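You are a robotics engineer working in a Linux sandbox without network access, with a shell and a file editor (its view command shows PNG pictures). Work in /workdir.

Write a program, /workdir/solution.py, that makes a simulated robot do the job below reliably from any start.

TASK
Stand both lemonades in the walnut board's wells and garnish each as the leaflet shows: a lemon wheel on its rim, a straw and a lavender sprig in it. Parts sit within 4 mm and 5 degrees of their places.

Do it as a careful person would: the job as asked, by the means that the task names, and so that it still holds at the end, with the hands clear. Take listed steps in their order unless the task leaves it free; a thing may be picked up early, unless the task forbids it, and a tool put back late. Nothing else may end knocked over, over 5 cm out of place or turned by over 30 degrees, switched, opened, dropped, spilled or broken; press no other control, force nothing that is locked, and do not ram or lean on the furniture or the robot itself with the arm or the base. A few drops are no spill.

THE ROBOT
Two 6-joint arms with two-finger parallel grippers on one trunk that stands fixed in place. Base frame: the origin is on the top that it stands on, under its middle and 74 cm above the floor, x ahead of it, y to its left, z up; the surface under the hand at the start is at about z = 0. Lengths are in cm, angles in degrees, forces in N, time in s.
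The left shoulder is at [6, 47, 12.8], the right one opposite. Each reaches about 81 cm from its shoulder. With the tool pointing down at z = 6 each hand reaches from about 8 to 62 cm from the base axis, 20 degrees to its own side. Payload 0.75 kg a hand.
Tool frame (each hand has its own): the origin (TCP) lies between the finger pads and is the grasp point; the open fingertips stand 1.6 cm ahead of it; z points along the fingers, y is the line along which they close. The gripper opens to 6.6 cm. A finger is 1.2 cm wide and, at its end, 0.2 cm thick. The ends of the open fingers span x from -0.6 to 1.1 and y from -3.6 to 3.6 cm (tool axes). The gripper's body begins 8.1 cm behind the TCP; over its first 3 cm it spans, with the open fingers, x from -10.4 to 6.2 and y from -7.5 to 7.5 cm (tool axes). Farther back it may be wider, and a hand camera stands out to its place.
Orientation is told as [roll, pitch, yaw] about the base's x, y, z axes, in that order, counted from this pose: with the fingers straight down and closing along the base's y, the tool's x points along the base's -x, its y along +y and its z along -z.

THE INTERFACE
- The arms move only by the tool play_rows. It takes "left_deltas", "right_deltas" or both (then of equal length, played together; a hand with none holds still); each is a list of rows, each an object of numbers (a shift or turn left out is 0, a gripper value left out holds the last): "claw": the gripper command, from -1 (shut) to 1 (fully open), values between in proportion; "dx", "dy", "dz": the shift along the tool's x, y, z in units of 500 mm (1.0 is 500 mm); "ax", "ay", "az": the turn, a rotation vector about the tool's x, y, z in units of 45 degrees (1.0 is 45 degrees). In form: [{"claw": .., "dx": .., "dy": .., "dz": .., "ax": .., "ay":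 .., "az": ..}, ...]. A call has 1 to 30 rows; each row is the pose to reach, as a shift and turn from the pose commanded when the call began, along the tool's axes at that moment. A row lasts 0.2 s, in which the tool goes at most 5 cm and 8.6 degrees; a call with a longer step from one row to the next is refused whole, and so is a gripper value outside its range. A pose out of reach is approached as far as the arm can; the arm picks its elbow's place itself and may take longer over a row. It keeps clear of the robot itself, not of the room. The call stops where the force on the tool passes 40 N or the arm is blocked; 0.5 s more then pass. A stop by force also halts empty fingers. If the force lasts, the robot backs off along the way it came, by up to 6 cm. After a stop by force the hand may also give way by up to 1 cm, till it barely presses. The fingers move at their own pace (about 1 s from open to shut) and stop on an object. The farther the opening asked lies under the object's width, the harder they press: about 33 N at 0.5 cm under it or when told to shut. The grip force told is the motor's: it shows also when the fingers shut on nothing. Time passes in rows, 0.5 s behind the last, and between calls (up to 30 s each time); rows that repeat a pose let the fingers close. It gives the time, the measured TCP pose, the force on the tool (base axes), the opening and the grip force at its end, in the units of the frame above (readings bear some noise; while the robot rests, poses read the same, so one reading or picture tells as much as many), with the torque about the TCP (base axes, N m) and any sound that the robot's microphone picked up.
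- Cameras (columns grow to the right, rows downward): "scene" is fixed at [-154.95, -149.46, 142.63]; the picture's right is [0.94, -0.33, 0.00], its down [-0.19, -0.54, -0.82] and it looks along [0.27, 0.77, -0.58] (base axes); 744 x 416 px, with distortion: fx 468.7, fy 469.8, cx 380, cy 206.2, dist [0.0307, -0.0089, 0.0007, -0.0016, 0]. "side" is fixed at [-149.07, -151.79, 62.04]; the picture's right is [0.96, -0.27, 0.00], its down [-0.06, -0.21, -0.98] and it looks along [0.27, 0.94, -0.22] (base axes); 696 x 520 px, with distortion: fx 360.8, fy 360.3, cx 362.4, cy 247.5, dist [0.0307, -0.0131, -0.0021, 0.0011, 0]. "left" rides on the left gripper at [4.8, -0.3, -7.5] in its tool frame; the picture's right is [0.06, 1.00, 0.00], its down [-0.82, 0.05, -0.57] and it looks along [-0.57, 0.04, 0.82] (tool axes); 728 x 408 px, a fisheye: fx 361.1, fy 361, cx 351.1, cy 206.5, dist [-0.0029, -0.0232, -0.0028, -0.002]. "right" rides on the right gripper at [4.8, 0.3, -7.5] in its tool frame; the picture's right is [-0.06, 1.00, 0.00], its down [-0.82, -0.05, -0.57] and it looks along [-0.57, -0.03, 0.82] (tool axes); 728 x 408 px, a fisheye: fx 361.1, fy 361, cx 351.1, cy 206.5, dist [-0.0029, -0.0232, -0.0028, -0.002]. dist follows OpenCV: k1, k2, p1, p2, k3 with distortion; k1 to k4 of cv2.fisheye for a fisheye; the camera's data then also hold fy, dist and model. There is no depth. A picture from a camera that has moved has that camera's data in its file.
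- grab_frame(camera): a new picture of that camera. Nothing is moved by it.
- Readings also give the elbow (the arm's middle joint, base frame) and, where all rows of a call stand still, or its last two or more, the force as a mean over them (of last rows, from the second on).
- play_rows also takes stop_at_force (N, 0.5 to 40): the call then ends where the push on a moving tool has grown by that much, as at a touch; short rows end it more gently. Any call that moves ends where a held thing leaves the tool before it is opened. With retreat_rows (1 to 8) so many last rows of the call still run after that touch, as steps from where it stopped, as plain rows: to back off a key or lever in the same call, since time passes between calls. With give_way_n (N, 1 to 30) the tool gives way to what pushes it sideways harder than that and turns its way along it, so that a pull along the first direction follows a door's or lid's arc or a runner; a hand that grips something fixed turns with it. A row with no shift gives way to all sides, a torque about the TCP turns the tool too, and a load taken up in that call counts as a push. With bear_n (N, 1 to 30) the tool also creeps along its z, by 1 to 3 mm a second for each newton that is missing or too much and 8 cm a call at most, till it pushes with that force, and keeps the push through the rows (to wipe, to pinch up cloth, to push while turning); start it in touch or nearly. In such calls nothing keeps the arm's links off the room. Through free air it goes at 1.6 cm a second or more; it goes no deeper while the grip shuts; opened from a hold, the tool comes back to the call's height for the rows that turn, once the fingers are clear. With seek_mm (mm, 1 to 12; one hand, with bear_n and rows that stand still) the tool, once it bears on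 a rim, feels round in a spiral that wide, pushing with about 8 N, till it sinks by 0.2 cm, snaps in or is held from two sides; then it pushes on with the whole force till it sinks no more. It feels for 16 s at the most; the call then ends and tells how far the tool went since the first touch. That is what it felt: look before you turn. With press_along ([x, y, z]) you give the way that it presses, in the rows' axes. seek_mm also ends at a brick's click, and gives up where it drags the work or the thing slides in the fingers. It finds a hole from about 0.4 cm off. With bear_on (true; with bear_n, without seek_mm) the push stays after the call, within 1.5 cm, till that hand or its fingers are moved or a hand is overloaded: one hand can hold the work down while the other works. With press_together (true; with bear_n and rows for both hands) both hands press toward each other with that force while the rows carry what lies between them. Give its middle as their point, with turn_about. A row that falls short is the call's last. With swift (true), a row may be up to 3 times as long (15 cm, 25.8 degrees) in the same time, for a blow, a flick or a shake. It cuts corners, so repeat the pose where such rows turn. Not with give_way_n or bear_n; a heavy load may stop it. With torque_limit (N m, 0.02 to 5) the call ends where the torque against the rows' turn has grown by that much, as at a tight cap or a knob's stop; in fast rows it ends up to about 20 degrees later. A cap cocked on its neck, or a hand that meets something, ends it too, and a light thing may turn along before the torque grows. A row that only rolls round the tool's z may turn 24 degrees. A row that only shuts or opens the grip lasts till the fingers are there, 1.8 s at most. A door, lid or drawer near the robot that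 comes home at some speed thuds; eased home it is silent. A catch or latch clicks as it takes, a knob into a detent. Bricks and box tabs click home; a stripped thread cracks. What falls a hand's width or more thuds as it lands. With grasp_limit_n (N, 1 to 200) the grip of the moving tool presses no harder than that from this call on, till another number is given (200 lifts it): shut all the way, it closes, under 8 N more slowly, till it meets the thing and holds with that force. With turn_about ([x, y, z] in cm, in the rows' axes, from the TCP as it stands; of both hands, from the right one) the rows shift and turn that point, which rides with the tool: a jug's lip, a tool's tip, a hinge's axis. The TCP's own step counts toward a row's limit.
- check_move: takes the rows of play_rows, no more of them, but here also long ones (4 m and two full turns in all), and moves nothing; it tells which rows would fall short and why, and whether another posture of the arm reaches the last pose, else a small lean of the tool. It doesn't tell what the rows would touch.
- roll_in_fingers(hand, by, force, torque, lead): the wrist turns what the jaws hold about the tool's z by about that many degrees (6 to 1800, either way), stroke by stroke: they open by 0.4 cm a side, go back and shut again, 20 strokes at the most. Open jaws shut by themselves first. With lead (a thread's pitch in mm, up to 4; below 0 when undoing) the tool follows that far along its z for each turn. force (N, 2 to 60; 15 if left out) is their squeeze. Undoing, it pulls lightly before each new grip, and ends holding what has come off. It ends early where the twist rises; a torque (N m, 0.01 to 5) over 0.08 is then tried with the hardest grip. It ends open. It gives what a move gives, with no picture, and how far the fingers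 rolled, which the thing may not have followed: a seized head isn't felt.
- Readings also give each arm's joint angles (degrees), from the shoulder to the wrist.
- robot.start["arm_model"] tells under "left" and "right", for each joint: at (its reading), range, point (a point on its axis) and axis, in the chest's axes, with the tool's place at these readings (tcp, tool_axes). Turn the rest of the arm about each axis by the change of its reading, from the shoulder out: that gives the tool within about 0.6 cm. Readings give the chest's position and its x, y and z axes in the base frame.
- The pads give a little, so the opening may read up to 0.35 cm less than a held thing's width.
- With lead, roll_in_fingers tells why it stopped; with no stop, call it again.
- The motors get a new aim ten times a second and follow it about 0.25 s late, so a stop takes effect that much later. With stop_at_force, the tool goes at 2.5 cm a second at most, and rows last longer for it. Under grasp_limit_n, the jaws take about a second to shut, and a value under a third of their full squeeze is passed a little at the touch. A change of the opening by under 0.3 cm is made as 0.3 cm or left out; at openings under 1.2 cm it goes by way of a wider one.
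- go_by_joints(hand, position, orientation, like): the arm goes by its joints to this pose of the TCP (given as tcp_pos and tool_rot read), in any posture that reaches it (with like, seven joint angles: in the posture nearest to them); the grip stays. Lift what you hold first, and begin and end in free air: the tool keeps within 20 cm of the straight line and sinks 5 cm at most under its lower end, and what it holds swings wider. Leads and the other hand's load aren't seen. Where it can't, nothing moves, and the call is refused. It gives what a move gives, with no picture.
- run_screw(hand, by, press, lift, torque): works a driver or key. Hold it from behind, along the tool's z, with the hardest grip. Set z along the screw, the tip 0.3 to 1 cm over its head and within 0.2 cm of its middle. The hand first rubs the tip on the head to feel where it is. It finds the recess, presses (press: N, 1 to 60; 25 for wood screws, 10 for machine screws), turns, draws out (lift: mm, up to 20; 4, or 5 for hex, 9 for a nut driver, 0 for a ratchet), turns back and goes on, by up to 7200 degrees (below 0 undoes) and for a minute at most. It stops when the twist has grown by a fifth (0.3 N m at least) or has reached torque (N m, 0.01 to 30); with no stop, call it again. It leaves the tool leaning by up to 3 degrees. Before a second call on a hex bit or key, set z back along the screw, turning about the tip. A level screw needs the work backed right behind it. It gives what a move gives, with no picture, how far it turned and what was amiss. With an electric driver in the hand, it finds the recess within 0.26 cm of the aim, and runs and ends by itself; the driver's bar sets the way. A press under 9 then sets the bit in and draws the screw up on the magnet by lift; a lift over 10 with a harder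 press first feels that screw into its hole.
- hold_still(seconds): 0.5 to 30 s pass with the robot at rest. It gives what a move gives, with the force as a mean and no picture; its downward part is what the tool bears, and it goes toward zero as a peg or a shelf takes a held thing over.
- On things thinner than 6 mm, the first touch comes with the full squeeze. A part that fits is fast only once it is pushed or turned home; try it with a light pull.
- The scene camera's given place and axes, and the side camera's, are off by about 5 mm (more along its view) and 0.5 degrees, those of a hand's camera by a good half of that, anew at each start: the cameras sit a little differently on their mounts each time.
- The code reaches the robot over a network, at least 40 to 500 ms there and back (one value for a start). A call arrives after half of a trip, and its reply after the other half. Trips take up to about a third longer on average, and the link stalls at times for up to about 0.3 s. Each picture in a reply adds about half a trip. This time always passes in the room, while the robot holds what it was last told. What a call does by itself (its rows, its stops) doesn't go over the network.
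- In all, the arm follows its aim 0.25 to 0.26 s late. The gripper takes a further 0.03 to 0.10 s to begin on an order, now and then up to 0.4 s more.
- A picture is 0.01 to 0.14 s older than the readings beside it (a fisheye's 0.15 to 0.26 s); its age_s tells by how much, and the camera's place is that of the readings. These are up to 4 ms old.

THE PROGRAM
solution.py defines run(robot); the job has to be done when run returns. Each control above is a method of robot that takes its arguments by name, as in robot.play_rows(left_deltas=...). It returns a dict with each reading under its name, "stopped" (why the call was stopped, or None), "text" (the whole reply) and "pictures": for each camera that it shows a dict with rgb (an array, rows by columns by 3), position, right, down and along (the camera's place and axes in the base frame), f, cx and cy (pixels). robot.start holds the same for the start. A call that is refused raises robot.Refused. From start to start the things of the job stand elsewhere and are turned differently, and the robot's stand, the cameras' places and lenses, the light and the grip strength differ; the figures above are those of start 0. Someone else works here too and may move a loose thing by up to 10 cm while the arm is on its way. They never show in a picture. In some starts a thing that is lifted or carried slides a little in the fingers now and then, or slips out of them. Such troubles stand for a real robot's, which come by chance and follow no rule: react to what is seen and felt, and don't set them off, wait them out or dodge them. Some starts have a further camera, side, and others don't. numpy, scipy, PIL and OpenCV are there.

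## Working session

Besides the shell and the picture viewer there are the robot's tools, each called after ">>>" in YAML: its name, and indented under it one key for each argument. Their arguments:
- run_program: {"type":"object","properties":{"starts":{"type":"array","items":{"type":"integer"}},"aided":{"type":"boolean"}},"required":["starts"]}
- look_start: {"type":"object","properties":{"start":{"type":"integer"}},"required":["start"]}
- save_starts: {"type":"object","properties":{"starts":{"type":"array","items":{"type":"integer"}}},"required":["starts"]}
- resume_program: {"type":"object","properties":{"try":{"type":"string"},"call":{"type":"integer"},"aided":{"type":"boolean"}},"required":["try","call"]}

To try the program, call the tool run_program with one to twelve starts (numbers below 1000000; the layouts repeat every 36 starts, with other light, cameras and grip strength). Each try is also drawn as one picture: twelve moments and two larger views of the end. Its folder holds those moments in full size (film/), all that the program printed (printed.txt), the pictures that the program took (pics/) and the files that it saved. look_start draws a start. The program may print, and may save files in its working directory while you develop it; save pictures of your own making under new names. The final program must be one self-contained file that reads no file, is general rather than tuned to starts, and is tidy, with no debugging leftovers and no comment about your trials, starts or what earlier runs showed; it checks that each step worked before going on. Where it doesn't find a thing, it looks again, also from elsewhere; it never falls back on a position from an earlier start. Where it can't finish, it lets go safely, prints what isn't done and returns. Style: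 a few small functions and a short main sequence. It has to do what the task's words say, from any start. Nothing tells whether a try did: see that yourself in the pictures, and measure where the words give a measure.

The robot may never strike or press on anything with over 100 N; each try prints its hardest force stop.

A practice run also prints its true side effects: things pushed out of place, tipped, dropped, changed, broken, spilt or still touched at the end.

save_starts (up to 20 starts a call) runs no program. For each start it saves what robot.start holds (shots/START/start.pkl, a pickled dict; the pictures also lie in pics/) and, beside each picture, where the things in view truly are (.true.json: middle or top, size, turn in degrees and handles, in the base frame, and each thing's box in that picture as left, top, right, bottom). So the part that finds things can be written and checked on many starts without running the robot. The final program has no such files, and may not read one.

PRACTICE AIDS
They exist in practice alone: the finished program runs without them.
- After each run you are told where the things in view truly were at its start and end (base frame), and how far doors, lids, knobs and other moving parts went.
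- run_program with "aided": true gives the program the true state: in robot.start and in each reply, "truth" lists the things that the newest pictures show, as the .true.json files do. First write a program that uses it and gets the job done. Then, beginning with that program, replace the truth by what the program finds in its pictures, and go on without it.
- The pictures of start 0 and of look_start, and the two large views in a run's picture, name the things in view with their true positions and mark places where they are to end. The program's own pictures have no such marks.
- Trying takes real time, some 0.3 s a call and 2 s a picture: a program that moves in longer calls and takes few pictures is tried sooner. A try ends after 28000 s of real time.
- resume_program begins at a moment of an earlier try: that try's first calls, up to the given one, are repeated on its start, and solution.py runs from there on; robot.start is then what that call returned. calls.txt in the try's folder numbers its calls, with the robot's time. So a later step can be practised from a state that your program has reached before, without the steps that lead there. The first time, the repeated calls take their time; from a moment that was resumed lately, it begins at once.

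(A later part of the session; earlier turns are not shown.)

```bash
cd /workdir && cat dev/mk.sh dev/devkit.py dev/lab4.py; ls runs | tail -20; cat runs/030_start29/snaps.txt
```

```text
#!/bin/bash
# usage: mk.sh [final | lab.py try call]  -> solution.py, with the dev kit unless final
cd /workdir
if [ "$1" = final ]; then cat src/[a-z]_*.py > solution.py; else cat src/[a-z]_*.py ${1:+dev/$1} dev/devkit.py > solution.py; fi
if [ -n "$2" ]; then echo "SNAP = $(grep "^($3," runs/$2/snaps.txt | tail -1)" >> solution.py; fi
python3 -m py_compile solution.py


# ======== development only
import pickle, time, traceback, io, builtins
np.set_printoptions(precision=2, suppress=True, linewidth=200)
OUT, REC, PICS, CTX, LIMIT = [], [], [], {'t': 0}, 2300
KEY = {'walnut': 'Board', 'slim': 'Glass', 'slit': 'Wheel', 'copper': 'Straw', 'cut': 'Sprig', 'white': 'vase', 'bamboo': 'holder', 'steel': 'dish'}
MID = dict(Board=.85, Glass=7.5, Wheel=0, Straw=10, Sprig=11.5)
def say(*a):
    s = io.StringIO(); builtins.print(*a, file=s); OUT.append('%4d %5.0f p%-3d ' % (CTX.get('n', 0), CTX.get('t', 0), len(PICS)) + s.getvalue().rstrip())
    open('out.txt', 'a').write(OUT[-1] + '\n')
def print(*a):
    say('**', *a)
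class Spy:
    def __init__(s, robot): s.robot, s.start, s.Refused = robot, robot.start, robot.Refused
    def __getattr__(s, name):
        def call(**kw):
            r = getattr(s.robot, name)(**kw); CTX['n'] = CTX.get('n', 0) + 1
            if 'time_s' in r: CTX['t'] = r['time_s']
            if CTX['t'] > LIMIT: raise RuntimeError('time cap')
            if name == 'grab_frame':
                pic = r['pictures'][kw['camera']]; pic['k'], pic['hand'] = len(PICS), kw['camera']
                PICS.append(dict({k: v for k, v in pic.items() if k != 'rgb'}, truth=r.get('truth'), call=CTX['n']))
                for t in r.get('truth') or []:
                    if 'board' in t['name']: CTX['board'] = t
            odd = {k: v for k, v in r.items() if v and ('reach' in k or 'sound' in k or 'short' in k or k == 'stopped' or 'heard' in k or 'micro' in k)}
            if odd and (name != 'check_move' or 'meet the' in r['text']): say('!!', name, str(list(odd.values()))[-130:] if name != 'check_move' else '')
            return r
        return call
def gauge():
    b, t = CTX['cell'].board, CTX.get('board')
    if b is None or t is None: return None
    a = wrap(bearing(b.R[:, 0]) - t['yaw'], 0, 180); R = about(Z, a)
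    return a, R, np.r_[b.p[:2], 0] - R @ np.r_[t['centre'][:2], 0]
def vs_truth(thing, views, g=None):
    name = type(thing).__name__; m = thing.place(MID[name] * Z); g = g or gauge()
    tilt = angle_between(thing.R[:, 2], Z)
    T = [t for v in sorted(views, key=lambda v: -v.picture.get('k', -1))[:3] for t in (PICS[v.picture['k']]['truth'] or []) if KEY.get(t['name'].split()[0]) == name]
    s = f'{name} at {m} tilt {tilt:.2f}' + (' yaw %.1f' % wrap(bearing(thing.R[:, 0]), 90, 180) if name == 'Wheel' else '')
    if not T or not g: return s
    t = min(T, key=lambda t: np.linalg.norm(g[1] @ t['centre'] + g[2] - m).round(0))
    return s + f" | err {m - g[1] @ t['centre'] - g[2]} true tilt {t['tilt']}" + (' yawerr %.1f' % wrap(bearing(thing.R[:, 0]) - t['yaw'] - g[0], 0, 180) if name == 'Wheel' else '')
def _vd(v): return dict(k=v.picture.get('k'), tool=v.tool, p=v.p, R=v.R, gap=v.gap)
def _td(t): return type(t).__name__, t.p, t.R
_measure = measure
def measure(views, things, spreads, *a):
    fit = _measure(views, things, spreads, *a); CTX['fit'] = fit
    if CTX.get('tag'):
        CTX['last'] = dict(tag=CTX['tag'], call=CTX.get('n'), views=[_vd(v) for v in views], things=[_td(t) for t in things], spreads=spreads, reaches=a, gauge=gauge(), out=[_td(t) for t in fit.things])
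    return fit
def _spied(name, f, before=None, after=None):
    def g(*a, **k):
        old = CTX.get('tag'); CTX['tag'] = name
        if before: before(*a, **k)
        r = None
        try:
            r = f(*a, **k); return r
        finally:
            if after: after(r, *a, **k)
            CTX['tag'] = old
    return g
def _report(name):
    def after(r, *a, **k):
        fit = CTX['fit']; REC.append(CTX['last']); n = len(fit.views)
        sd = np.sqrt(np.diag(fit.covariance))[6 * n:6 * n + 6]
        say(f'  {name} #{len(REC) - 1}', vs_truth(fit.things[0], fit.views), '| q', ' '.join('/'.join('%d:%d' % x for x in zip(h, s)) for h, s in zip(fit.hits.T, fit.shown.T)), 'sd %.2f %.2f' % (sd[:3].max(), sd[3:5].max()))
    return after
def _state(a): return f"{a.hand} {a.pose} F {a.reply[a.hand + '_ft_force']} gap {a.gap}"
def _stock(r, cell, *a, **k):
    for t in cell.stock:
        say('  stock', vs_truth(t, [SimpleNamespace(picture=p) for p in PICS if any(KEY.get(x['name'].split()[0]) == type(t).__name__ for x in p['truth'] or [])][-3:]))
    CTX['ready'] = dict(call=CTX.get('n'), board=_td(cell.board), stock=[_td(t) for t in cell.stock], cal={h: (a.calibration, a.mount, a.given_mount) for h, a in cell.arms.items()})
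sight = _spied('sight', sight, after=_report('sight'))
compare = _spied('compare', compare, after=_report('compare'))
get_ready = _spied('ready', get_ready, after=_stock)
advance = _spied("advance", advance, before=lambda cell, kind, well: (snap(cell), say("ADVANCE", kind.__name__, well, {k.__name__[:3] + str(w): int(v) for (k, w), v in cell.verdicts.items() if not v})))
for _n in ('pick', 'place', 'put_back', 'inspect', 'search', 'find_board', 'survey', 'recover'):
    globals()[_n] = _spied(_n, globals()[_n], before=lambda *a, _n=_n, **k: say(' ' + _n.upper()))
def _plumb(r, views, stick, board):
    fit = CTX['fit']; REC.append(dict(CTX['last'], raw=[_vd(v) for v in views], own=[_vd(v.companion) for v in views], stick=_td(stick), board=_td(board))); sd = np.sqrt(np.diag(fit.covariance))[-4:-1]
    say(f'  plumb #{len(REC) - 1}', vs_truth(r, views) if r else '', 'coarse', np.degrees(stick.R[:2, 2]), 'fine', np.degrees(fit.things[0].R[:2, 2]), 'sd', sd, 'q', '/'.join('%d:%d' % x for x in zip(fit.hits[:, 0], fit.shown[:, 0])))
plumb = _spied('plumb', plumb, after=_plumb)
slide = _spied('slide', slide, after=lambda r, held, a, b: (r is None or abs(r) > .02) and say('  slide', r, 'pics', a.picture['k'], b.picture['k']))
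in_place = _spied('in_place', in_place, after=lambda r, cell, t, w: say('  in_place', type(t).__name__, w, 'YES' if r else 'NO', (t.place(t.marks().mean(0)) - cell.seat(type(t), w).place(t.marks().mean(0))) @ cell.board.R))
def _truth_of(t, k):
    T = [x for x in PICS[k]['truth'] or [] if KEY.get(x['name'].split()[0]) == type(t).__name__]; g = gauge()
    if not T or not g: return ''
    m = t.place(MID[type(t).__name__] * Z); x = min(T, key=lambda x: np.linalg.norm(g[1] @ x['centre'] + g[2] - m))
    return f"believed-true {m - g[1] @ x['centre'] - g[2]} true z {x['centre'][2]} tilt {x['tilt']}"
def _release(cell, arm):
    t = arm.held.carried(*arm.tool); REC.append(dict(tag='release', views=[], thing=_td(t), k=len(PICS) - 1, q=arm.q, tool=arm.tool, hand=arm.hand))
    say('  RELEASE', type(t).__name__, arm.hand, 'lean', np.degrees(t.R[:2, 2]), _truth_of(t, -1))
let_go = _spied('let_go', let_go, before=_release)
_grip = Arm.grip
def _spy_grip(s, gap, *a, **k):
    _grip(s, gap, *a, **k); say('  grip', gap, _state(s))
Arm.grip = _spy_grip
_settle = Arm.settle
def _spy_settle(s, goal, *a, **k):
    n = CTX['n']; r = _settle(s, goal, *a, **k); p, R = s.tool
    say('   settle', CTX['n'] - n, 'ok' if r else 'NO', p - goal[:3], turned_by(R @ axes_of(goal).T), 'F', s.reply[s.hand + '_ft_force']); return r
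Arm.settle = _spy_settle
_Cell_init = Cell.__init__
def _spy_init(s, robot): _Cell_init(s, robot); CTX['cell'] = s
Cell.__init__ = _spy_init
_run = run
if "lab" in globals(): _run = lambda robot: lab(restore(robot))
def run(robot):
    t0 = time.time(); c0 = time.process_time()
    try: _run(Spy(robot))
    except Exception: say(traceback.format_exc()); builtins.print('CRASH', OUT[-1][-400:])
    say('real %.0f s cpu %.0f' % (time.time() - t0, time.process_time() - c0))
    pickle.dump(dict(rec=REC, pics=PICS, ready=CTX.get('ready')), open('rec.pkl', 'wb'))
def _snap(cell):
    L = lambda t: (type(t).__name__, t.p.tolist(), t.R.tolist())
    return dict(board=L(cell.board), stock=[L(t) for t in cell.stock], stands=[s.tolist() for s in cell.stands], placed={(k.__name__, w): L(t) for (k, w), t in cell.placed.items()},
                arms={h: (a.calibration.tolist(), [m.tolist() for m in a.mount], [m.tolist() for m in a.given_mount], a.slack.tolist(), a.held and L(a.held), a.origin and [o.tolist() for o in a.origin]) for h, a in cell.arms.items()},
                verdicts={(k.__name__, w): bool(v) for (k, w), v in cell.verdicts.items()}, setbacks={(k.__name__, w): v for (k, w), v in cell.setbacks.items()}, tboard=CTX.get('board'))
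def snap(cell): open('snaps.txt', 'a').write(repr((CTX.get('n', 0), _snap(cell))) + '\n')
def restore(robot):
    T = lambda d: globals()[d[0]](np.array(d[1]), np.array(d[2]))
    CTX['n'], s = SNAP
    robot.start = dict(robot.start, pictures={h: robot.grab_frame(camera=h)['pictures'][h] for h in SIDE})
    cell = Cell(robot); cell.board = T(s['board']); cell.stock = [T(t) for t in s['stock']]; cell.stands = [np.array(x) for x in s['stands']]
    cell.placed = {(globals()[k], w): T(t) for (k, w), t in s['placed'].items()}; CTX['board'] = s['tboard']
    cell.verdicts = {(globals()[k], w): v for (k, w), v in s['verdicts'].items()}; cell.setbacks.update({(globals()[k], w): v for (k, w), v in s['setbacks'].items()})
    for h, a in cell.arms.items():
        c, m, g, sl, held, o = s['arms'][h]; a.origin = o and tuple(map(np.array, o)); a.calibration, a.mount, a.given_mount, a.slack, a.held = np.array(c), tuple(map(np.array, m)), tuple(map(np.array, g)), np.array(sl), held and T(held)
    CTX['ready'] = dict(call=CTX['n'], board=_td(cell.board), stock=[], cal={h: (a.calibration, a.mount, a.given_mount) for h, a in cell.arms.items()})
    return cell
def true_one(name, near):
    g = gauge(); T = [t for t in PICS[-1]['truth'] if KEY.get(t['name'].split()[0]) == name]
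    t = min(T, key=lambda t: np.linalg.norm(g[1] @ t['centre'] + g[2] - near)); return dict(t, at=g[1] @ t['centre'] + g[2])
def scan(arm, pivot, probes=13):
    """The held stick's true direction in tool axes, from where the true tilt's rounding flips."""
    thing = arm.held.carried(*arm.tool); name = type(thing).__name__; foot = thing.place(pivot * Z); R0 = swing(thing.R[:, 2], Z) @ thing.R
    G = grid((-1.5, -1.5), (1.5, 1.5), .02).reshape(-1, 2); post = np.exp(-dot(G, G) / 2); D = turn(np.c_[-G[:, 1], G[:, 0], 0 * G[:, 0]]) @ Z
    Rt = R0 @ arm.held.R.T; D = D @ Rt
    for _ in range(probes):
        mean = post @ G / post.sum(); C = (G - mean).T * post @ (G - mean) / post.sum(); u = np.linalg.eigh(C)[1][:, 1] * RANDOM.choice([-1, 1])
        lean = -mean + .5 * u; R = turn(np.r_[-lean[1], lean[0], 0]) @ R0
        arm.settle(hand_pose(arm, arm.held, foot + (thing.GRIP - pivot) * R[:, 2], R), .2, .12, 3, .3); arm.look()
        t = true_one(name, thing.place(11 * Z))['tilt']; tilt = angle_between(D @ arm.tool[1].T, Z)
        post = post * (.002 + 1 / (1 + np.exp(np.clip((np.abs(tilt - t) - .5) / .015, -50, 50))))
    mean = post @ G / post.sum(); say('SCAN: true lean when taken for upright', mean, 'sd', np.sqrt(post @ (G - mean) ** 2 / post.sum()))
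    d = unit(post @ D); REC.append(dict(tag='scan', d=d, k=len(PICS), views=[])); return d


def lab(cell):
    arm = cell.arms['right']; arm.look(); cell.park(arm)
    for at, yaw in (((6.9, -31.8), -4), ((2.1, -32.8), 30), ((2.5, -31.1), 12)):
        for spin, start in ((0, [8, -22, 24, 0, 20, 0]), (180, [14, -24, 24, 170, 20, 0])):
            travel(arm, [np.array(start, float)], cell.obstacles(arm))
            for tilt in (0, 7, 14, 21):
                s = ''
                for pitch in (-30, -15, 0, 10, 20, 28, 35, 42, 50, 58, 66):
                    held = Wheel(PINCH, axes_of(np.array([0, 0, 0, 0, pitch, 0.0])).T)
                    R = about(Z, yaw) @ about(X, -tilt) @ about(Z, spin)
                    pose = hand_pose(arm, held, np.r_[at, 4.9], R)
                    room = joint_room(arm, pose); c = clearance(arm, pose, [ARM_BASES, TABLE], True)
                    ok = room > 0 and arm.can_follow([shifted(pose, 14 * Z + 8 * Y), shifted(pose, 2 * Y), pose])
                    ok2 = ok and arm.can_follow([shifted(pose, 14 * Z + 8 * Y), shifted(pose, 2 * Y), pose, shifted(pose, 4.5 * Z)])
                    s += ' %3d:%s%4.1f' % (pitch, 'J' if room <= 0 else '#' if ok2 else '+' if ok else '.', c[0])
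                say('MAP', at, spin, tilt, s)
028_start16
028_start17
028_start18
028_start20
028_start21
028_start4
028_start5
029_start1
030_start1
030_start15
030_start22
030_start23
030_start25
030_start26
030_start27
030_start29
030_start30
030_start31
030_start32
030_start33
(117, {'board': ('Board', [15.945984490511735, 2.4661335650950744, -1.003601285870088e-09], [[-0.13952550966751537, -0.9902184769797115, -7.430522633651582e-11], [0.9902184769797114, -0.13952550966751537, 1.0196940748999752e-10], [-1.1133946595883138e-10, -5.935107450404092e-11, 0.9999999999999994]]), 'stock': [('Glass', [2.314484712895899, 20.382697018875167, 11.363879596839576], [[0.9999500032275345, 0.0003319444637104062, -0.009994041130908229], [-0.0003449495930071292, 0.9999990960338745, -0.0012995927099791512], [0.009993600704028436, 0.001302975174958736, 0.9999492138107122]]), ('Glass', [14.360235639923445, 23.228447614799734, 11.444431226319155], [[0.9999257442873829, 1.533172421663012e-05, -0.01218629050456112], [8.3540537942608e-06, 0.9999981111960482, 0.001943588059646778], [0.012186297285603578, -0.0019435455420568023, 0.9999238554956037]]), ('Sprig', [27.27444387855221, 14.244909457663033, 20.427228526952586], [[0.14915351807567176, 0.9863015338527333, 0.07044510178426433], [-0.9036605572790197, 0.1648851746585479, -0.39523471051514647], [-0.40143595412446764, -0.00470781239699174, 0.9158749976053571]]), ('Sprig', [17.50802865005901, 30.800146767748803, 20.284292625797463], [[0.8238527152011027, 0.4568935274871578, 0.3354325687766655], [-0.41114724219630827, 0.8890851360294324, -0.201210253530718], [-0.39015977354173864, 0.02785543810223476, 0.9203257171664778]]), ('Wheel', [4.651291827993301, -22.63270010731512, 4.7899218417988205], [[0.9861578286950807, -0.16578571796399919, -0.002798682290877266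], [0.1658079858025931, 0.9860774869350537, 0.012605617951381662], [0.0006698861776682081, -0.012895172701846017, 0.9999166294114217]]), ('Wheel', [3.7066865989181252, -17.082820656330608, 4.645834854826671], [[0.9899539360433232, -0.1413871991287213, 0.0009297498951388001], [0.14138946017857765, 0.9899490239746388, -0.0031544384714736217], [-0.00047440778092763765, 0.0032542056166165604, 0.9999945925269107]]), ('Straw', [31.550778525501187, -18.46107580006248, 18.931284023649503], [[0.9999542154320525, -0.004422280606664029, -0.008485898532545298], [0.004428518636131617, 0.9999899374062563, 0.0007164558054793776], [0.008482644773781712, -0.0007540029626555688, 0.999963737451101]]), ('Straw', [33.06867707325548, -24.011681739795478, 18.931996276687993], [[0.9999728751065535, -0.006028895539965955, -0.004231012845825193], [0.006057355894263114, 0.9999588968157526, 0.0067463411264072105], [0.004190165951796552, -0.006771786883223364, 0.9999682922031603]])], 'stands': [[[2.314484712895899, 20.382697018875167, 0.0, 0.0, 0.0]], [[14.360235639923445, 23.228447614799734, 0.0, 0.0, 0.0]], [[26.098010678754996, 20.84532912326598, 2.8, 0.0, 7.0]], [[11.906304751488696, 34.16035800171179, 2.8, 0.0, 7.0]], [[7.9056126626870675, -22.085533754166562, 4.8, 0.0, 3.6]], [[6.973534587861092, -16.616235437741302, 4.8, 0.0, 3.6]], [[31.550778525501187, -18.46107580006248, 4.0, 0.0, 5.0]], [[33.06867707325548, -24.011681739795478, 4.0, 0.0, 5.0]]], 'placed': {}, 'arms': {'left': ([0.29389758858067005, -0.1063995861932144, -0.3250564947040388, -0.5684597660622644, 3.2499227592548707, -0.16750208538879965, -0.01274623754176368, 0.22683471358619112, -0.02044928725577374, 0.22223640070312542, -0.045866868304865145, 0.0005465970857312599], [[4.826203224123543, -0.013924311042425863, -7.4854681180126015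], [[0.05914043611897288, -0.8151164596569352, -0.5762703931419708], [0.9982496253124308, 0.04811320686339044, 0.03439193057844156], [-0.00030721205937940977, -0.5772956578060019, 0.8165351364755141]]], [[4.774630141685454, -0.12517947946156097, -7.470705261756117], [[0.06035676425576983, -0.8162412011550576, -0.5745497041558041], [0.9981766353751643, 0.04974912470500642, 0.03418229340172704], [0.0006823486568113479, -0.5755652231746062, 0.8177555920152895]]], [-0.5645874122209992, -0.05673884440134885, -0.008707987818229413, 0.7581407577102179, -0.3251032673572879, -1.0], None, None), 'right': ([-0.09017608564701977, -0.20987448241368506, -0.4316855449502597, 1.1944187934901531, 2.581737946780666, -0.5572658531171665, 0.012746960962789615, -0.2268348881172253, 0.015678684883885553, -0.19110454174323985, -0.008597009986641202, -0.001819454481306645], [[4.703823476332833, 0.33555133107801866, -7.38473135151493], [[-0.06447951611575203, -0.8155285992181209, -0.5751134634650873], [0.9979116460035324, -0.05491129757073969, -0.0340161163218088], [-0.0038391108345047103, -0.5761057656858048, 0.8173661407053596]]], [[4.807028563845994, 0.3221682246565044, -7.475298256350098], [[-0.05873589217288964, -0.8162536534592932, -0.5746999810205414], [0.9982735171637492, -0.04818930993572364, -0.033582366465703575], [-0.00028266618601393634, -0.5756802616229558, 0.8176748476488396]]], [-0.3533310094290865, 0.24448551028077078, -0.17738819685935142, 0.8590015999141922, 0.24154060977056044, -0.48332306311965567], None, None)}, 'verdicts': {}, 'setbacks': {}, 'tboard': {'name': 'walnut serving board', 'centre': [17.0, 2.3, 0.9], 'size': [25.0, 12.0, 1.7], 'yaw': -82.0, 'tilt': 0, 'foot_top_z': [0.0, 1.7]}})
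< truncated lines 192-218 >
...6802616229558, 0.8176748476488396]]], [-0.4546622200513853, 0.2078016522643111, 0.29622480806717705, 0.878405313955528, -0.15900099817394256, -0.930541143531438], None, [[17.382171241786722, -5.808806022496516, 40.156494619008754, 63.42634961500073, 44.11986230934655, 5.417150588862063], [16.8600959727744, -4.448235400344948, 24.725153621038952, 63.42634961500073, 44.11986230934655, 5.417150588862063]])}, 'verdicts': {('Glass', 1): True, ('Glass', 0): True, ('Wheel', 0): True, ('Wheel', 1): True, ('Straw', 1): True, ('Sprig', 1): True}, 'setbacks': {('Sprig', 1): 1}, 'tboard': {'name': 'walnut serving board', 'centre': [17.0, 2.3, 0.9], 'size': [25.0, 12.0, 1.7], 'yaw': -82.0, 'tilt': 0, 'foot_top_z': [0.0, 1.7]}})
(1002, {'board': ('Board', [15.945984490511735, 2.4661335650950744, -1.003601285870088e-09], [[-0.13952550966751537, -0.9902184769797115, -7.430522633651582e-11], [0.9902184769797114, -0.13952550966751537, 1.0196940748999752e-10], [-1.1133946595883138e-10, -5.935107450404092e-11, 0.9999999999999994]]), 'stock': [], 'stands': [[[2.314484712895899, 20.382697018875167, 0.0, 0.0, 0.0]], [[14.360235639923445, 23.228447614799734, 0.0, 0.0, 0.0]], [[26.098010678754996, 20.84532912326598, 2.8, 0.0, 7.0]], [[11.906304751488696, 34.16035800171179, 2.8, 0.0, 7.0]], [[7.9056126626870675, -22.085533754166562, 4.8, 0.0, 3.6]], [[6.973534587861092, -16.616235437741302, 4.8, 0.0, 3.6]], [[31.550778525501187, -18.46107580006248, 4.0, 0.0, 5.0]], [[33.06867707325548, -24.011681739795478, 4.0, 0.0, 5.0]]], 'placed': {('Glass', 1): ('Glass', [16.729983825514083, -3.7167784523322562, 12.358029671887248], [[-0.1395255089972128, -0.9902184770741596, -2.6011530738851086e-09], [0.9902184770741594, -0.1395255089972128, -2.610770280359114e-09], [2.2223057643941957e-09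, -2.9399788877011834e-09, 0.9999999999999994]]), ('Glass', 0): ('Glass', [15.13055774177526, 8.456035675652458, 12.372490634104775], [[-0.13952550917367496, -0.9902184770492954, 8.370498803514441e-10], [0.9902184770492953, -0.13952550917367496, -5.756052126075257e-09], [5.816538980858402e-09, 2.5746154015036998e-11, 0.9999999999999994]]), ('Wheel', 0): ('Wheel', [14.676195108200178, 11.10306962015861, 17.221206571892953], [[-0.1306159576625917, -0.9912894148538955, -0.016875058592700855], [0.991429199792011, -0.13064390062707126, 0.0005594896928765148], [-0.0027592396881292226, -0.01665734755496734, 0.9998574495240697]]), ('Wheel', 1): ('Wheel', [17.192777422799825, -6.2667193781152495, 17.111886275152372], [[-0.12534045870785399, -0.992093166866179, 0.006396691984167702], [0.9920591135192246, -0.12539863489223851, -0.009690080010633352], [0.010415598607576395, 0.005131337505820284, 0.9999325900684739]]), ('Straw', 0): ('Straw', [15.845074651941566, 7.997757445232555, 20.34487171218509], [[-0.1395255097050286, -0.9902184769744258, -4.38397920550419e-10], [0.9902184769744257, -0.1395255097050286, 6.398668452538416e-10], [-6.947756662921117e-10, -3.4483197346880043e-10, 0.9999999999999994]]), ('Straw', 1): ('Straw', [17.258874515218416, -2.9914898774217686, 20.29564227442863], [[-0.13952550965459104, -0.9902184769815326, -9.491976380419078e-10], [0.9902184769815325, -0.13952550965459104, -1.0844585349855942e-10], [-2.5052196324425284e-11, -9.550440024756402e-10, 0.9999999999999994]]), ('Sprig', 1): ('Sprig', [16.284952840314734, -3.0848842615274625, 23.64436868836841], [[-0.13953275308085933, -0.9899615479616862, 0.02251098342981649], [0.9902172472623655, -0.13948189071949318, 0.0038216992893233244], [-0.0006434608135566094, 0.022824016268328067, 0.9997392911352256]]), ('Sprig',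 0): ('Sprig', [14.613867991843966, 7.774883611636816, 23.643926411678333], [[-0.13953359585103237, -0.9899414238095332, 0.023374196346283328], [0.9902170959199795, -0.13947819105594317, 0.003992138219450683], [-0.0006917923692414293, 0.02370256622637438, 0.9997188153563986]])}, 'arms': {'left': ([0.29389758858067005, -0.1063995861932144, -0.3250564947040388, -0.5684597660622644, 3.2499227592548707, -0.16750208538879965, -0.01274623754176368, 0.22683471358619112, -0.02044928725577374, 0.22223640070312542, -0.045866868304865145, 0.0005465970857312599], [[4.826203224123543, -0.013924311042425863, -7.4854681180126015], [[0.05914043611897288, -0.8151164596569352, -0.5762703931419708], [0.9982496253124308, 0.04811320686339044, 0.03439193057844156], [-0.00030721205937940977, -0.5772956578060019, 0.8165351364755141]]], [[4.774630141685454, -0.12517947946156097, -7.470705261756117], [[0.06035676425576983, -0.8162412011550576, -0.5745497041558041], [0.9981766353751643, 0.04974912470500642, 0.03418229340172704], [0.0006823486568113479, -0.5755652231746062, 0.8177555920152895]]], [0.07165745797515362, 0.06759955456529383, -0.15262164011263624, -0.4626465515988988, 0.5241384150167724, -0.009768060295319477], None, [[21.309872670204363, 29.22866922845511, 30.081034220457816, -53.81745005558565, 27.61050813153952, -14.232301969497067], [18.017686854306856, 31.05210966215643, 21.358272184362463, -53.81745005558565, 27.61050813153952, -14.232301969497067]]), 'right': ([-0.09017608564701977, -0.20987448241368506, -0.4316855449502597, 1.1944187934901531, 2.581737946780666, -0.5572658531171665, 0.012746960962789615, -0.2268348881172253, 0.015678684883885553, -0.19110454174323985, -0.008597009986641202, -0.001819454481306645], [[4.703823476332833, 0.33555133107801866, -7.38473135151493], [[-0.06447951611575203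, -0.8155285992181209, -0.5751134634650873], [0.9979116460035324, -0.05491129757073969, -0.0340161163218088], [-0.0038391108345047103, -0.5761057656858048, 0.8173661407053596]]], [[4.807028563845994, 0.3221682246565044, -7.475298256350098], [[-0.05873589217288964, -0.8162536534592932, -0.5746999810205414], [0.9982735171637492, -0.04818930993572364, -0.033582366465703575], [-0.00028266618601393634, -0.5756802616229558, 0.8176748476488396]]], [-0.31402512505165453, 0.3585963104069606, -0.12157847973240905, 0.5335320544033381, 0.9031261043882156, 0.755162332746295], None, [[17.382171241786722, -5.808806022496516, 40.156494619008754, 63.42634961500073, 44.11986230934655, 5.417150588862063], [16.8600959727744, -4.448235400344948, 24.725153621038952, 63.42634961500073, 44.11986230934655, 5.417150588862063]])}, 'verdicts': {('Glass', 1): True, ('Glass', 0): True}, 'setbacks': {('Sprig', 1): 1}, 'tboard': {'name': 'walnut serving board', 'centre': [17.0, 2.3, 0.9], 'size': [25.0, 12.0, 1.7], 'yaw': -82.0, 'tilt': 0, 'foot_top_z': [0.0, 1.7]}})
(1017, {'board': ('Board', [15.945984490511735, 2.4661335650950744, -1.003601285870088e-09], [[-0.13952550966751537, -0.9902184769797115, -7.430522633651582e-11], [0.9902184769797114, -0.13952550966751537, 1.0196940748999752e-10], [-1.1133946595883138e-10, -5.935107450404092e-11, 0.9999999999999994]]), 'stock': [], 'stands': [[[2.314484712895899, 20.382697018875167, 0.0, 0.0, 0.0]], [[14.360235639923445, 23.228447614799734, 0.0, 0.0, 0.0]], [[26.098010678754996, 20.84532912326598, 2.8, 0.0, 7.0]], [[11.906304751488696, 34.16035800171179, 2.8, 0.0, 7.0]], [[7.9056126626870675, -22.085533754166562, 4.8, 0.0, 3.6]], [[6.973534587861092, -16.616235437741302, 4.8, 0.0, 3.6]], [[31.550778525501187, -18.46107580006248, 4.0, 0.0, 5.0]], [[33.06867707325548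, -24.011681739795478, 4.0, 0.0, 5.0]]], 'placed': {('Glass', 1): ('Glass', [16.729983825514083, -3.7167784523322562, 12.358029671887248], [[-0.1395255089972128, -0.9902184770741596, -2.6011530738851086e-09], [0.9902184770741594, -0.1395255089972128, -2.610770280359114e-09], [2.2223057643941957e-09, -2.9399788877011834e-09, 0.9999999999999994]]), ('Glass', 0): ('Glass', [15.176330058908478, 8.352072640297445, 12.379465451421154], [[-0.13952550911647119, -0.9902184770573557, 1.5250606594176077e-09], [0.9902184770573556, -0.13952550911647119, -2.9545573172712695e-09], [3.1384421120257677e-09, 1.0979071296825213e-09, 0.9999999999999994]]), ('Wheel', 0): ('Wheel', [14.71202175068081, 10.909719347938728, 17.221452456206023], [[-0.1536494355361774, -0.9880130975097423, -0.014898661302956955], [0.9881126412897069, -0.153706670995756, 0.0027690097293865713], [-0.005025841510936702, -0.014296098789831155, 0.9998851746458188]]), ('Wheel', 1): ('Wheel', [17.192777422799825, -6.2667193781152495, 17.111886275152372], [[-0.12534045870785399, -0.992093166866179, 0.006396691984167702], [0.9920591135192246, -0.12539863489223851, -0.009690080010633352], [0.010415598607576395, 0.005131337505820284, 0.9999325900684739]]), ('Straw', 0): ('Straw', [15.882128386450573, 7.870534198544744, 20.308442963752956], [[-0.1395255097050338, -0.9902184769744251, -5.741487071246701e-10], [0.990218476974425, -0.1395255097050338, -2.2437327967352192e-10], [1.4207017626401595e-10, -5.998384545364646e-10, 0.9999999999999994]]), ('Straw', 1): ('Straw', [17.258874515218416, -2.9914898774217686, 20.29564227442863], [[-0.13952550965459104, -0.9902184769815326, -9.491976380419078e-10], [0.9902184769815325, -0.13952550965459104, -1.0844585349855942e-10], [-2.5052196324425284e-11, -9.550440024756402e-10, 0.9999999999999994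]]), ('Sprig', 1): ('Sprig', [16.284952840314734, -3.0848842615274625, 23.64436868836841], [[-0.13953275308085933, -0.9899615479616862, 0.02251098342981649], [0.9902172472623655, -0.13948189071949318, 0.0038216992893233244], [-0.0006434608135566094, 0.022824016268328067, 0.9997392911352256]]), ('Sprig', 0): ('Sprig', [14.85186049380096, 7.861661289784313, 23.64421780477422], [[-0.13952963812490612, -0.989954048810519, 0.022857412985572416], [0.9902178293832493, -0.13948403103986812, 0.003585450654324613], [-0.0003611872896883073, 0.02313409450420265, 0.9997323057775073]])}, 'arms': {'left': ([0.29389758858067005, -0.1063995861932144, -0.3250564947040388, -0.5684597660622644, 3.2499227592548707, -0.16750208538879965, -0.01274623754176368, 0.22683471358619112, -0.02044928725577374, 0.22223640070312542, -0.045866868304865145, 0.0005465970857312599], [[4.826203224123543, -0.013924311042425863, -7.4854681180126015], [[0.05914043611897288, -0.8151164596569352, -0.5762703931419708], [0.9982496253124308, 0.04811320686339044, 0.03439193057844156], [-0.00030721205937940977, -0.5772956578060019, 0.8165351364755141]]], [[4.774630141685454, -0.12517947946156097, -7.470705261756117], [[0.06035676425576983, -0.8162412011550576, -0.5745497041558041], [0.9981766353751643, 0.04974912470500642, 0.03418229340172704], [0.0006823486568113479, -0.5755652231746062, 0.8177555920152895]]], [0.18591822673613478, 0.1898543520438466, 0.0208527000570939, -1.0, -0.5526509742083345, 0.3981674630197366], None, [[21.309872670204363, 29.22866922845511, 30.081034220457816, -53.81745005558565, 27.61050813153952, -14.232301969497067], [18.017686854306856, 31.05210966215643, 21.358272184362463, -53.81745005558565, 27.61050813153952, -14.232301969497067]]), 'right': ([-0.09017608564701977, -0.20987448241368506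, -0.4316855449502597, 1.1944187934901531, 2.581737946780666, -0.5572658531171665, 0.012746960962789615, -0.2268348881172253, 0.015678684883885553, -0.19110454174323985, -0.008597009986641202, -0.001819454481306645], [[4.703823476332833, 0.33555133107801866, -7.38473135151493], [[-0.06447951611575203, -0.8155285992181209, -0.5751134634650873], [0.9979116460035324, -0.05491129757073969, -0.0340161163218088], [-0.0038391108345047103, -0.5761057656858048, 0.8173661407053596]]], [[4.807028563845994, 0.3221682246565044, -7.475298256350098], [[-0.05873589217288964, -0.8162536534592932, -0.5746999810205414], [0.9982735171637492, -0.04818930993572364, -0.033582366465703575], [-0.00028266618601393634, -0.5756802616229558, 0.8176748476488396]]], [-0.31402512505165453, 0.3585963104069606, -0.12157847973240905, 0.5335320544033381, 0.9031261043882156, 0.755162332746295], None, [[17.382171241786722, -5.808806022496516, 40.156494619008754, 63.42634961500073, 44.11986230934655, 5.417150588862063], [16.8600959727744, -4.448235400344948, 24.725153621038952, 63.42634961500073, 44.11986230934655, 5.417150588862063]])}, 'verdicts': {('Glass', 1): True, ('Glass', 0): True, ('Wheel', 0): True, ('Straw', 0): True, ('Sprig', 0): True}, 'setbacks': {('Sprig', 1): 1}, 'tboard': {'name': 'walnut serving board', 'centre': [17.0, 2.3, 0.9], 'size': [25.0, 12.0, 1.7], 'yaw': -82.0, 'tilt': 0, 'foot_top_z': [0.0, 1.7]}})
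```

```bash
cd /workdir && ls runs/030_start29; sed -n '750,762p' runs/030_start29/calls.txt | cut -c1-160; grep -n -A32 "^ 702.*ADVANCE" runs/030_start29/out.txt | cut -c1-200; cat dev/t_rel2.py
```

```text
calls.txt
film
film.png
out.txt
pics
printed.txt
rec.pkl
snaps.txt
solution.py
750 1185.7 s hold_still
751 1185.7 s grab_frame
752 1187.4 s play_rows
753 1190.4 s play_rows
754 1193.4 s play_rows
755 1196.3 s play_rows
756 1197.4 s hold_still
757 1197.5 s grab_frame
758 1199.6 s play_rows
759 1202.5 s play_rows
760 1202.9 s check_move
761 1206.3 s play_rows
762 1207.4 s hold_still
184: 702  1102 p159 ADVANCE Sprig 1 {}
185- 702  1102 p159  PLACE
186- 705  1110 p159    settle 1 ok [ 0.04  0.02 -0.02] [ 0.06 -0.12 -0.06] F [-0.5, 1.5, -1.3]
187- 742  1163 p171   compare #56 Sprig at [15.33  2.15 14.51] tilt 1.19 | err [-0.02  0.09  0.01] true tilt 2 | q 49:70/40:70/48:70/44:60/50:70/57:70/19:31 71:140/77:143/32:91/69:127/70:130/27:66/0:0
188- 742  1163 p171   plumb #57 Sprig at [15.22  2.06 14.66] tilt 1.15 | err [-0.13 -0.01  0.16] true tilt 2 coarse [1.14 0.35] fine [1.03 0.51] sd [0.06 0.11 0.11] q 26:103/70:103/54:103/65:103/73:10
189- 746  1176 p171    settle 1 ok [ 0.09 -0.06  0.1 ] [-0.28 -0.06  0.16] F [1.6, -3.2, 2.0]
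190- 749  1185 p171    settle 3 ok [-0.09 -0.1  -0.13] [-0.13 -0.01 -0.26] F [2.1, -2.7, 0.2]
191- 755  1196 p172    settle 4 ok [-0.02  0.02 -0.05] [-0.06  0.16 -0.15] F [1.4, -2.0, 0.6]
192- 757  1197 p173   RELEASE Sprig left lean [ 1.37 -0.03] believed-true [-0.14  0.12  0.18] true z 13.6 tilt 2
193- 758  1200 p173   grip 6.6 left [  16.65   -2.39   24.42 -122.27   55.48   -2.  ] F [0.7, -0.9, -0.1] gap 6.59
194- 759  1202 p173 ADVANCE Straw 1 {}
195- 759  1202 p173  INSPECT
196- 773  1219 p177   compare #59 Straw at [17.2  -2.64 11.98] tilt 1.49 | err [-0.05  0.29 -0.02] true tilt 0 | q 17:96/24:96/48:96/25:25 64:139/65:95/58:134/0:0 42:124/51:124/53:124/0:0 31:65/50:79/
197- 773  1219 p177   in_place Straw 1 YES [ 0.11 -0.02 -0.03]
198- 773  1219 p177   compare #60 Sprig at [16.37 -3.64 13.89] tilt 3.90 | err [-0.08 -0.    0.39] true tilt 4 | q 30:70/35:70/14:57/9:30 64:139/65:95/58:134/0:0 41:124/50:124/54:124/0:0 30:65/51:79/2
199- 773  1219 p177   in_place Sprig 1 NO [-0.8  -0.55  0.36]
200- 785  1238 p180   compare #61 Sprig at [16.35 -3.48 13.76] tilt 4.21 | err [-0.1   0.16  0.26] true tilt 4 | q 32:70/37:70/25:60/26:70/34:70/14:57/7:29 71:142/81:146/61:102/64:139/65:95/57:133/0:0
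201- 785  1238 p180   in_place Sprig 1 NO [-0.71 -0.51  0.21]
202- 785  1238 p180 ADVANCE Sprig 1 {'Spr1': 0}
203- 785  1238 p180  PICK
204- 790  1250 p180   grip 6.6 right [ 19.01 -37.99  33.    50.1   10.19   0.21] F [0.8, 0.3, -0.4] gap 6.59
205- 798  1261 p182   sight #62 Sprig at [16.45 -3.47 13.6 ] tilt 4.45 | err [-0.    0.16  0.1 ] true tilt 4 | q 27:70/31:70 sd 0.12 0.56
206- 802  1266 p183   sight #63 Sprig at [16.46 -3.48 13.53] tilt 4.54 | err [0.01 0.16 0.03] true tilt 4 | q 18:34/27:70/31:70 sd 0.11 0.60
207- 804  1270 p183    settle 2 ok [-0.05  0.1   0.01] [ 0.17  0.04 -0.05] F [-0.4, -0.1, -1.2]
208- 806  1271 p184   sight #64 Sprig at [16.44 -3.45 13.6 ] tilt 4.60 | err [-0.01  0.18  0.1 ] true tilt 4 | q 16:35/18:34/27:70/33:70 sd 0.11 0.60
209- 807  1272 p184    settle 1 ok [ 0.05 -0.13 -0.13] [-0.18  0.1  -0.32] F [0.0, -1.4, -0.7]
210- 809  1274 p185   sight #65 Sprig at [16.61 -3.21 13.5 ] tilt 5.39 | err [ 0.16  0.43 -0.  ] true tilt 4 | q 16:38/17:35/17:34/26:70/34:70 sd 0.11 0.52
211- 810  1275 p185    settle 1 ok [-0.06  0.02  0.06] [-0.09 -0.06  0.28] F [0.7, -1.3, -1.4]
212- 811  1281 p185   grip 0 right [16.86 -4.45 24.73 63.43 44.12  5.42] F [0.1, 0.6, 1.4] gap 0.93
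213- 812  1287 p185 ADVANCE Straw 1 {}
214- 812  1287 p185  INSPECT
215- 832  1312 p192   compare #66 Straw at [17.25 -2.96 12.03] tilt 0.63 | err [ 0.   -0.03  0.03] true tilt 0 | q 84:96/76:96/68:96/0:0 39:91/51:94/74:146/0:0 71:124/55:112/66:124/0:0 24:65/59:69/17:
216- 832  1312 p192   in_place Straw 1 YES [0.02 0.08 0.  ]
exec(open('/workdir/dev/rec.py').read())
rows=[]
for d in sorted(glob.glob(f'/workdir/runs/{sys.argv[1]}')):
    if not os.path.exists(d+'/rec.pkl'): continue
    R=Run(d.split('/')[-1])
    for i,r in enumerate(R.rec):
        if r['tag']!='release' or r['thing'][0]!='Sprig': continue
        t=thing(r['thing']);m=t.place(11.5*Z)
        def tr(k,kind='Sprig'):
            T=[x for x in R.pics[k]['truth'] or [] if KEY.get(x['name'].split()[0])==kind and np.linalg.norm((np.array(x['centre'])-m))<5] if k<len(R.pics) else []
            return min(T,key=lambda x:np.linalg.norm(np.array(x['centre'])-m)) if T else None
        a=tr(r['k']);w=tr(r['k'],'Straw');z=[x for k in range(r['k']+1,r['k']+5) for x in [tr(k)] if x];w2=[x for k in range(r['k']+1,r['k']+5) for x in [tr(k,'Straw')] if x]
        if not a or not z or not w or w['tilt']>1: continue
        lean=t.R[:,2]*[1,1,0];u=unit(lean);v=np.cross(Z,u);B=np.array([u,v,Z]);L=np.degrees(np.linalg.norm(lean))
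        top=B@(np.array(w['centre'])-a['centre']-8.2*t.R[:,2]);f=B@(np.array(z[0]['centre'])-a['centre'])
        p=pose_of(r['hand'],*r['tool']);held=t.seen_from(*r['tool']);g=held.local(PINCH)[2];pl=[x for x in R.rec[:i] if x['tag']=='plumb'][-1]
        rows.append((top[1],'%2s %s hdg %4.0f lean %.1f t%d z %.1f | straw ahead %.2f left %5.2f | grip %.2f gap %.2f -> t%-2d moved %s straw t%d dyaw %d'%(d.split('start')[-1],r['hand'][0],wrap(p[3]-bearing(u)),L,a['tilt'],a['centre'][2],*top[:2],g,pl['own'][0]['gap'],z[0]['tilt'],f[:2].round(1),w2[0]['tilt'] if w2 else -1,wrap(z[0]['yaw']-a['yaw']))))
for _,s in sorted(rows): print(s)
```

```bash
cd /workdir && python3 dev/t_rel2.py '030_*' | cut -c1-170; cat runs/030_start26/printed.txt | head; grep -h "grip 0 left" runs/030_start{15,26,23,29,22}/out.txt | grep -v "gap 5" | cut -c1-140
```

```text
23 l hdg  -47 lean 1.3 t2 z 13.9 | straw ahead 1.40 left -0.30 | grip 21.50 gap 0.81 -> t3  moved [ 0.2 -0.1] straw t0 dyaw 0
15 l hdg -134 lean 1.2 t2 z 13.8 | straw ahead 0.78 left -0.27 | grip 21.38 gap 0.85 -> t15 moved [-0.  -2.6] straw t0 dyaw -1
32 l hdg  -48 lean 1.5 t1 z 13.8 | straw ahead 1.07 left -0.20 | grip 21.33 gap 1.01 -> t14 moved [2.2 1.1] straw t0 dyaw 1
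31 l hdg  -55 lean 1.3 t1 z 14.0 | straw ahead 1.11 left -0.19 | grip 21.51 gap 0.95 -> t12 moved [0.6 2.3] straw t0 dyaw -1
32 l hdg  -46 lean 1.8 t2 z 13.6 | straw ahead 1.39 left -0.18 | grip 21.11 gap 0.84 -> t17 moved [2.5 0.7] straw t0 dyaw 1
29 r hdg   41 lean 1.2 t2 z 13.8 | straw ahead 0.92 left -0.18 | grip 21.70 gap 0.93 -> t1  moved [-0.1 -0.1] straw t0 dyaw -1
 1 l hdg  -47 lean 1.4 t1 z 13.8 | straw ahead 1.18 left -0.17 | grip 21.85 gap 0.99 -> t2  moved [ 0.1 -0. ] straw t0 dyaw 0
30 l hdg -128 lean 1.5 t1 z 13.9 | straw ahead 1.01 left -0.14 | grip 21.69 gap 0.83 -> t2  moved [ 0.1 -0. ] straw t0 dyaw 0
32 l hdg  -39 lean 1.5 t1 z 14.0 | straw ahead 1.12 left -0.14 | grip 21.93 gap 0.94 -> t15 moved [2.2 1.2] straw t0 dyaw 1
23 l hdg  -43 lean 1.6 t2 z 13.9 | straw ahead 1.15 left -0.13 | grip 21.59 gap 0.90 -> t2  moved [ 0.1 -0.1] straw t0 dyaw 0
 1 l hdg  -58 lean 1.3 t1 z 14.0 | straw ahead 1.11 left -0.11 | grip 22.11 gap 0.99 -> t1  moved [-0.  -0.1] straw t0 dyaw 0
30 l hdg  -57 lean 1.9 t3 z 13.8 | straw ahead 1.12 left -0.10 | grip 21.39 gap 0.83 -> t13 moved [ 1.7 -0.8] straw t0 dyaw -1
30 l hdg  -57 lean 1.9 t2 z 13.7 | straw ahead 0.92 left -0.10 | grip 21.82 gap 0.76 -> t2  moved [-0.1 -0.2] straw t0 dyaw 0
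27 r hdg   40 lean 1.7 t2 z 13.8 | straw ahead 0.97 left -0.09 | grip 21.74 gap 0.95 -> t2  moved [0. 0.] straw t0 dyaw 0
31 l hdg  -57 lean 1.3 t1 z 13.9 | straw ahead 1.12 left -0.08 | grip 21.47 gap 0.92 -> t2  moved [0.1 0. ] straw t0 dyaw 0
29 l hdg  -60 lean 1.5 t2 z 13.7 | straw ahead 1.18 left -0.08 | grip 21.15 gap 0.93 -> t2  moved [ 0.1 -0. ] straw t0 dyaw 0
32 l hdg  -39 lean 1.7 t2 z 13.8 | straw ahead 1.23 left -0.05 | grip 21.09 gap 1.01 -> t15 moved [2.3 0.9] straw t0 dyaw 4
30 l hdg  -54 lean 1.5 t2 z 13.8 | straw ahead 1.09 left -0.05 | grip 21.38 gap 0.83 -> t14 moved [1.4 2.2] straw t0 dyaw 5
33 l hdg  -59 lean 1.4 t1 z 13.9 | straw ahead 1.00 left -0.05 | grip 21.59 gap 0.83 -> t11 moved [1.8 0.8] straw t0 dyaw 0
15 l hdg  -51 lean 1.8 t2 z 13.8 | straw ahead 0.97 left -0.03 | grip 21.14 gap 0.84 -> t2  moved [0. 0.] straw t0 dyaw 0
22 l hdg  -55 lean 1.1 t1 z 13.7 | straw ahead 1.18 left -0.02 | grip 21.23 gap 0.86 -> t2  moved [0.1 0. ] straw t0 dyaw 0
27 l hdg -127 lean 1.7 t1 z 13.7 | straw ahead 1.27 left -0.02 | grip 21.71 gap 0.95 -> t13 moved [1.9 0.6] straw t0 dyaw 1
26 l hdg -115 lean 1.8 t1 z 13.9 | straw ahead 0.99 left -0.01 | grip 21.43 gap 0.80 -> t15 moved [ 2.2 -1.1] straw t0 dyaw 2
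26 r hdg   55 lean 1.0 t1 z 14.0 | straw ahead 1.22 left -0.01 | grip 21.17 gap 0.95 -> t2  moved [0.2 0. ] straw t0 dyaw 0
15 r hdg   42 lean 1.6 t1 z 14.0 | straw ahead 0.82 left -0.00 | grip 21.66 gap 0.86 -> t14 moved [ 0.7 -2.4] straw t0 dyaw 2
22 l hdg  -49 lean 1.8 t2 z 13.8 | straw ahead 1.04 left  0.01 | grip 21.46 gap 0.86 -> t2  moved [0.1 0. ] straw t0 dyaw 0
26 r hdg   38 lean 1.4 t1 z 14.1 | straw ahead 1.06 left  0.02 | grip 21.61 gap 0.88 -> t13 moved [ 0.4 -2.3] straw t0 dyaw 0
31 l hdg  -37 lean 2.0 t2 z 13.8 | straw ahead 0.93 left  0.05 | grip 21.68 gap 0.90 -> t2  moved [-0.1 -0. ] straw t0 dyaw 0
22 l hdg  -68 lean 1.1 t1 z 13.8 | straw ahead 1.16 left  0.05 | grip 21.41 gap 0.86 -> t14 moved [0.6 2.3] straw t0 dyaw 0
26 r hdg   54 lean 1.3 t1 z 13.9 | straw ahead 0.99 left  0.06 | grip 21.36 gap 0.80 -> t13 moved [ 0.6 -2.4] straw t0 dyaw 3
15 r hdg   42 lean 1.3 t1 z 13.8 | straw ahead 1.05 left  0.06 | grip 21.76 gap 0.90 -> t2  moved [ 0.1 -0. ] straw t0 dyaw 0
25 l hdg  -52 lean 1.3 t2 z 13.9 | straw ahead 1.01 left  0.07 | grip 21.78 gap 0.91 -> t4  moved [ 0.3 -0.5] straw t0 dyaw 0
25 l hdg  -70 lean 1.3 t2 z 13.7 | straw ahead 1.02 left  0.08 | grip 21.44 gap 0.94 -> t16 moved [ 2.2 -1.2] straw t0 dyaw -1
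32 r hdg  104 lean 1.8 t2 z 13.8 | straw ahead 1.01 left  0.10 | grip 21.50 gap 0.84 -> t15 moved [2.  1.6] straw t0 dyaw -3
25 r hdg   51 lean 1.6 t2 z 13.7 | straw ahead 0.97 left  0.11 | grip 21.18 gap 0.96 -> t5  moved [ 0.5 -0.5] straw t0 dyaw 0
33 r hdg   57 lean 1.7 t3 z 13.8 | straw ahead 1.06 left  0.12 | grip 21.46 gap 0.81 -> t2  moved [0. 0.] straw t0 dyaw 0
33 l hdg  -45 lean 1.1 t1 z 14.0 | straw ahead 1.04 left  0.12 | grip 21.62 gap 0.88 -> t13 moved [ 2.1 -0.6] straw t0 dyaw -2
29 l hdg -121 lean 1.4 t2 z 13.6 | straw ahead 1.00 left  0.23 | grip 21.23 gap 0.83 -> t4  moved [ 0.4 -0.5] straw t0 dyaw 0
25 r hdg   54 lean 1.4 t2 z 13.9 | straw ahead 0.97 left  0.31 | grip 21.77 gap 0.88 -> t5  moved [ 0.6 -0.4] straw t0 dyaw 0
CRASH ", **self.rows(aims)))
              ~~~~~~~~~^^^^^^^^^^^^^^^^^^^^^^^^^^^^^^^^
  File "solution.py", line 698, in call
    return getattr(self.robot, control)(**arguments)
           ~~~~~~~~~~~~~~~~~~~~~~~~~~~~^^^^^^^^^^^^^
  File "solution.py", line 1600, in call
    if CTX['t'] > LIMIT: raise RuntimeError('time cap')
                         ^^^^^^^^^^^^^^^^^^^^^^^^^^^^^^
RuntimeError: time cap
 922  1518 p178   grip 0 left [  6.83  15.94  21.49 -99.09  32.74   9.98] F [-0.2, -0.6, -0.8] gap 0.85
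1286  2172 p267   grip 0 left [ 26.7   13.92  20.95 -66.53  31.37   4.93] F [-0.2, -1.3, -0.4] gap 0.88
 751  1224 p162   grip 0 left [ 21.95  17.33  21.26 -67.05  31.46   2.99] F [0.3, -0.6, 0.4] gap 0.85
 935  1521 p208   grip 0 left [ 28.3   -2.34  21.01 -75.92  43.75  -1.88] F [-1.1, 2.2, 0.0] gap 0.65
1380  2296 p318   grip 0 left [ 31.91  18.51  21.12 -55.85  32.2    7.37] F [1.5, -0.7, -0.4] gap 0.85
 697  1079 p159   grip 0 left [ 28.37  15.16  21.61 -68.71  26.14  10.19] F [0.1, 1.4, 0.5] gap 0.9
 790  1238 p182   grip 0 left [ 29.16  30.87  21.34 -50.46  26.25  11.92] F [0.2, -0.8, -0.2] gap 0.84
 701  1098 p159   grip 0 left [ 26.12  14.21  21.54 -71.15  32.5    9.94] F [0.1, -0.3, 0.6] gap 0.83
 931  1464 p215   grip 0 left [ 18.02  31.05  21.36 -53.82  27.61 -14.23] F [-0.4, -0.2, 0.7] gap 0.83
 786  1303 p172   grip 0 left [ 30.85  26.58  21.61 -42.47  24.84   1.82] F [-1.0, -0.2, -0.5] gap 0.86
 881  1482 p195   grip 0 left [ 27.96  15.43  21.43 -68.64  24.64   6.96] F [0.2, -0.7, 0.2] gap 0.86
 989  1666 p221   grip 0 left [ 21.62   8.99  23.7  -64.54  49.53 -13.51] F [0.4, 0.3, 1.9] gap 0.86
```

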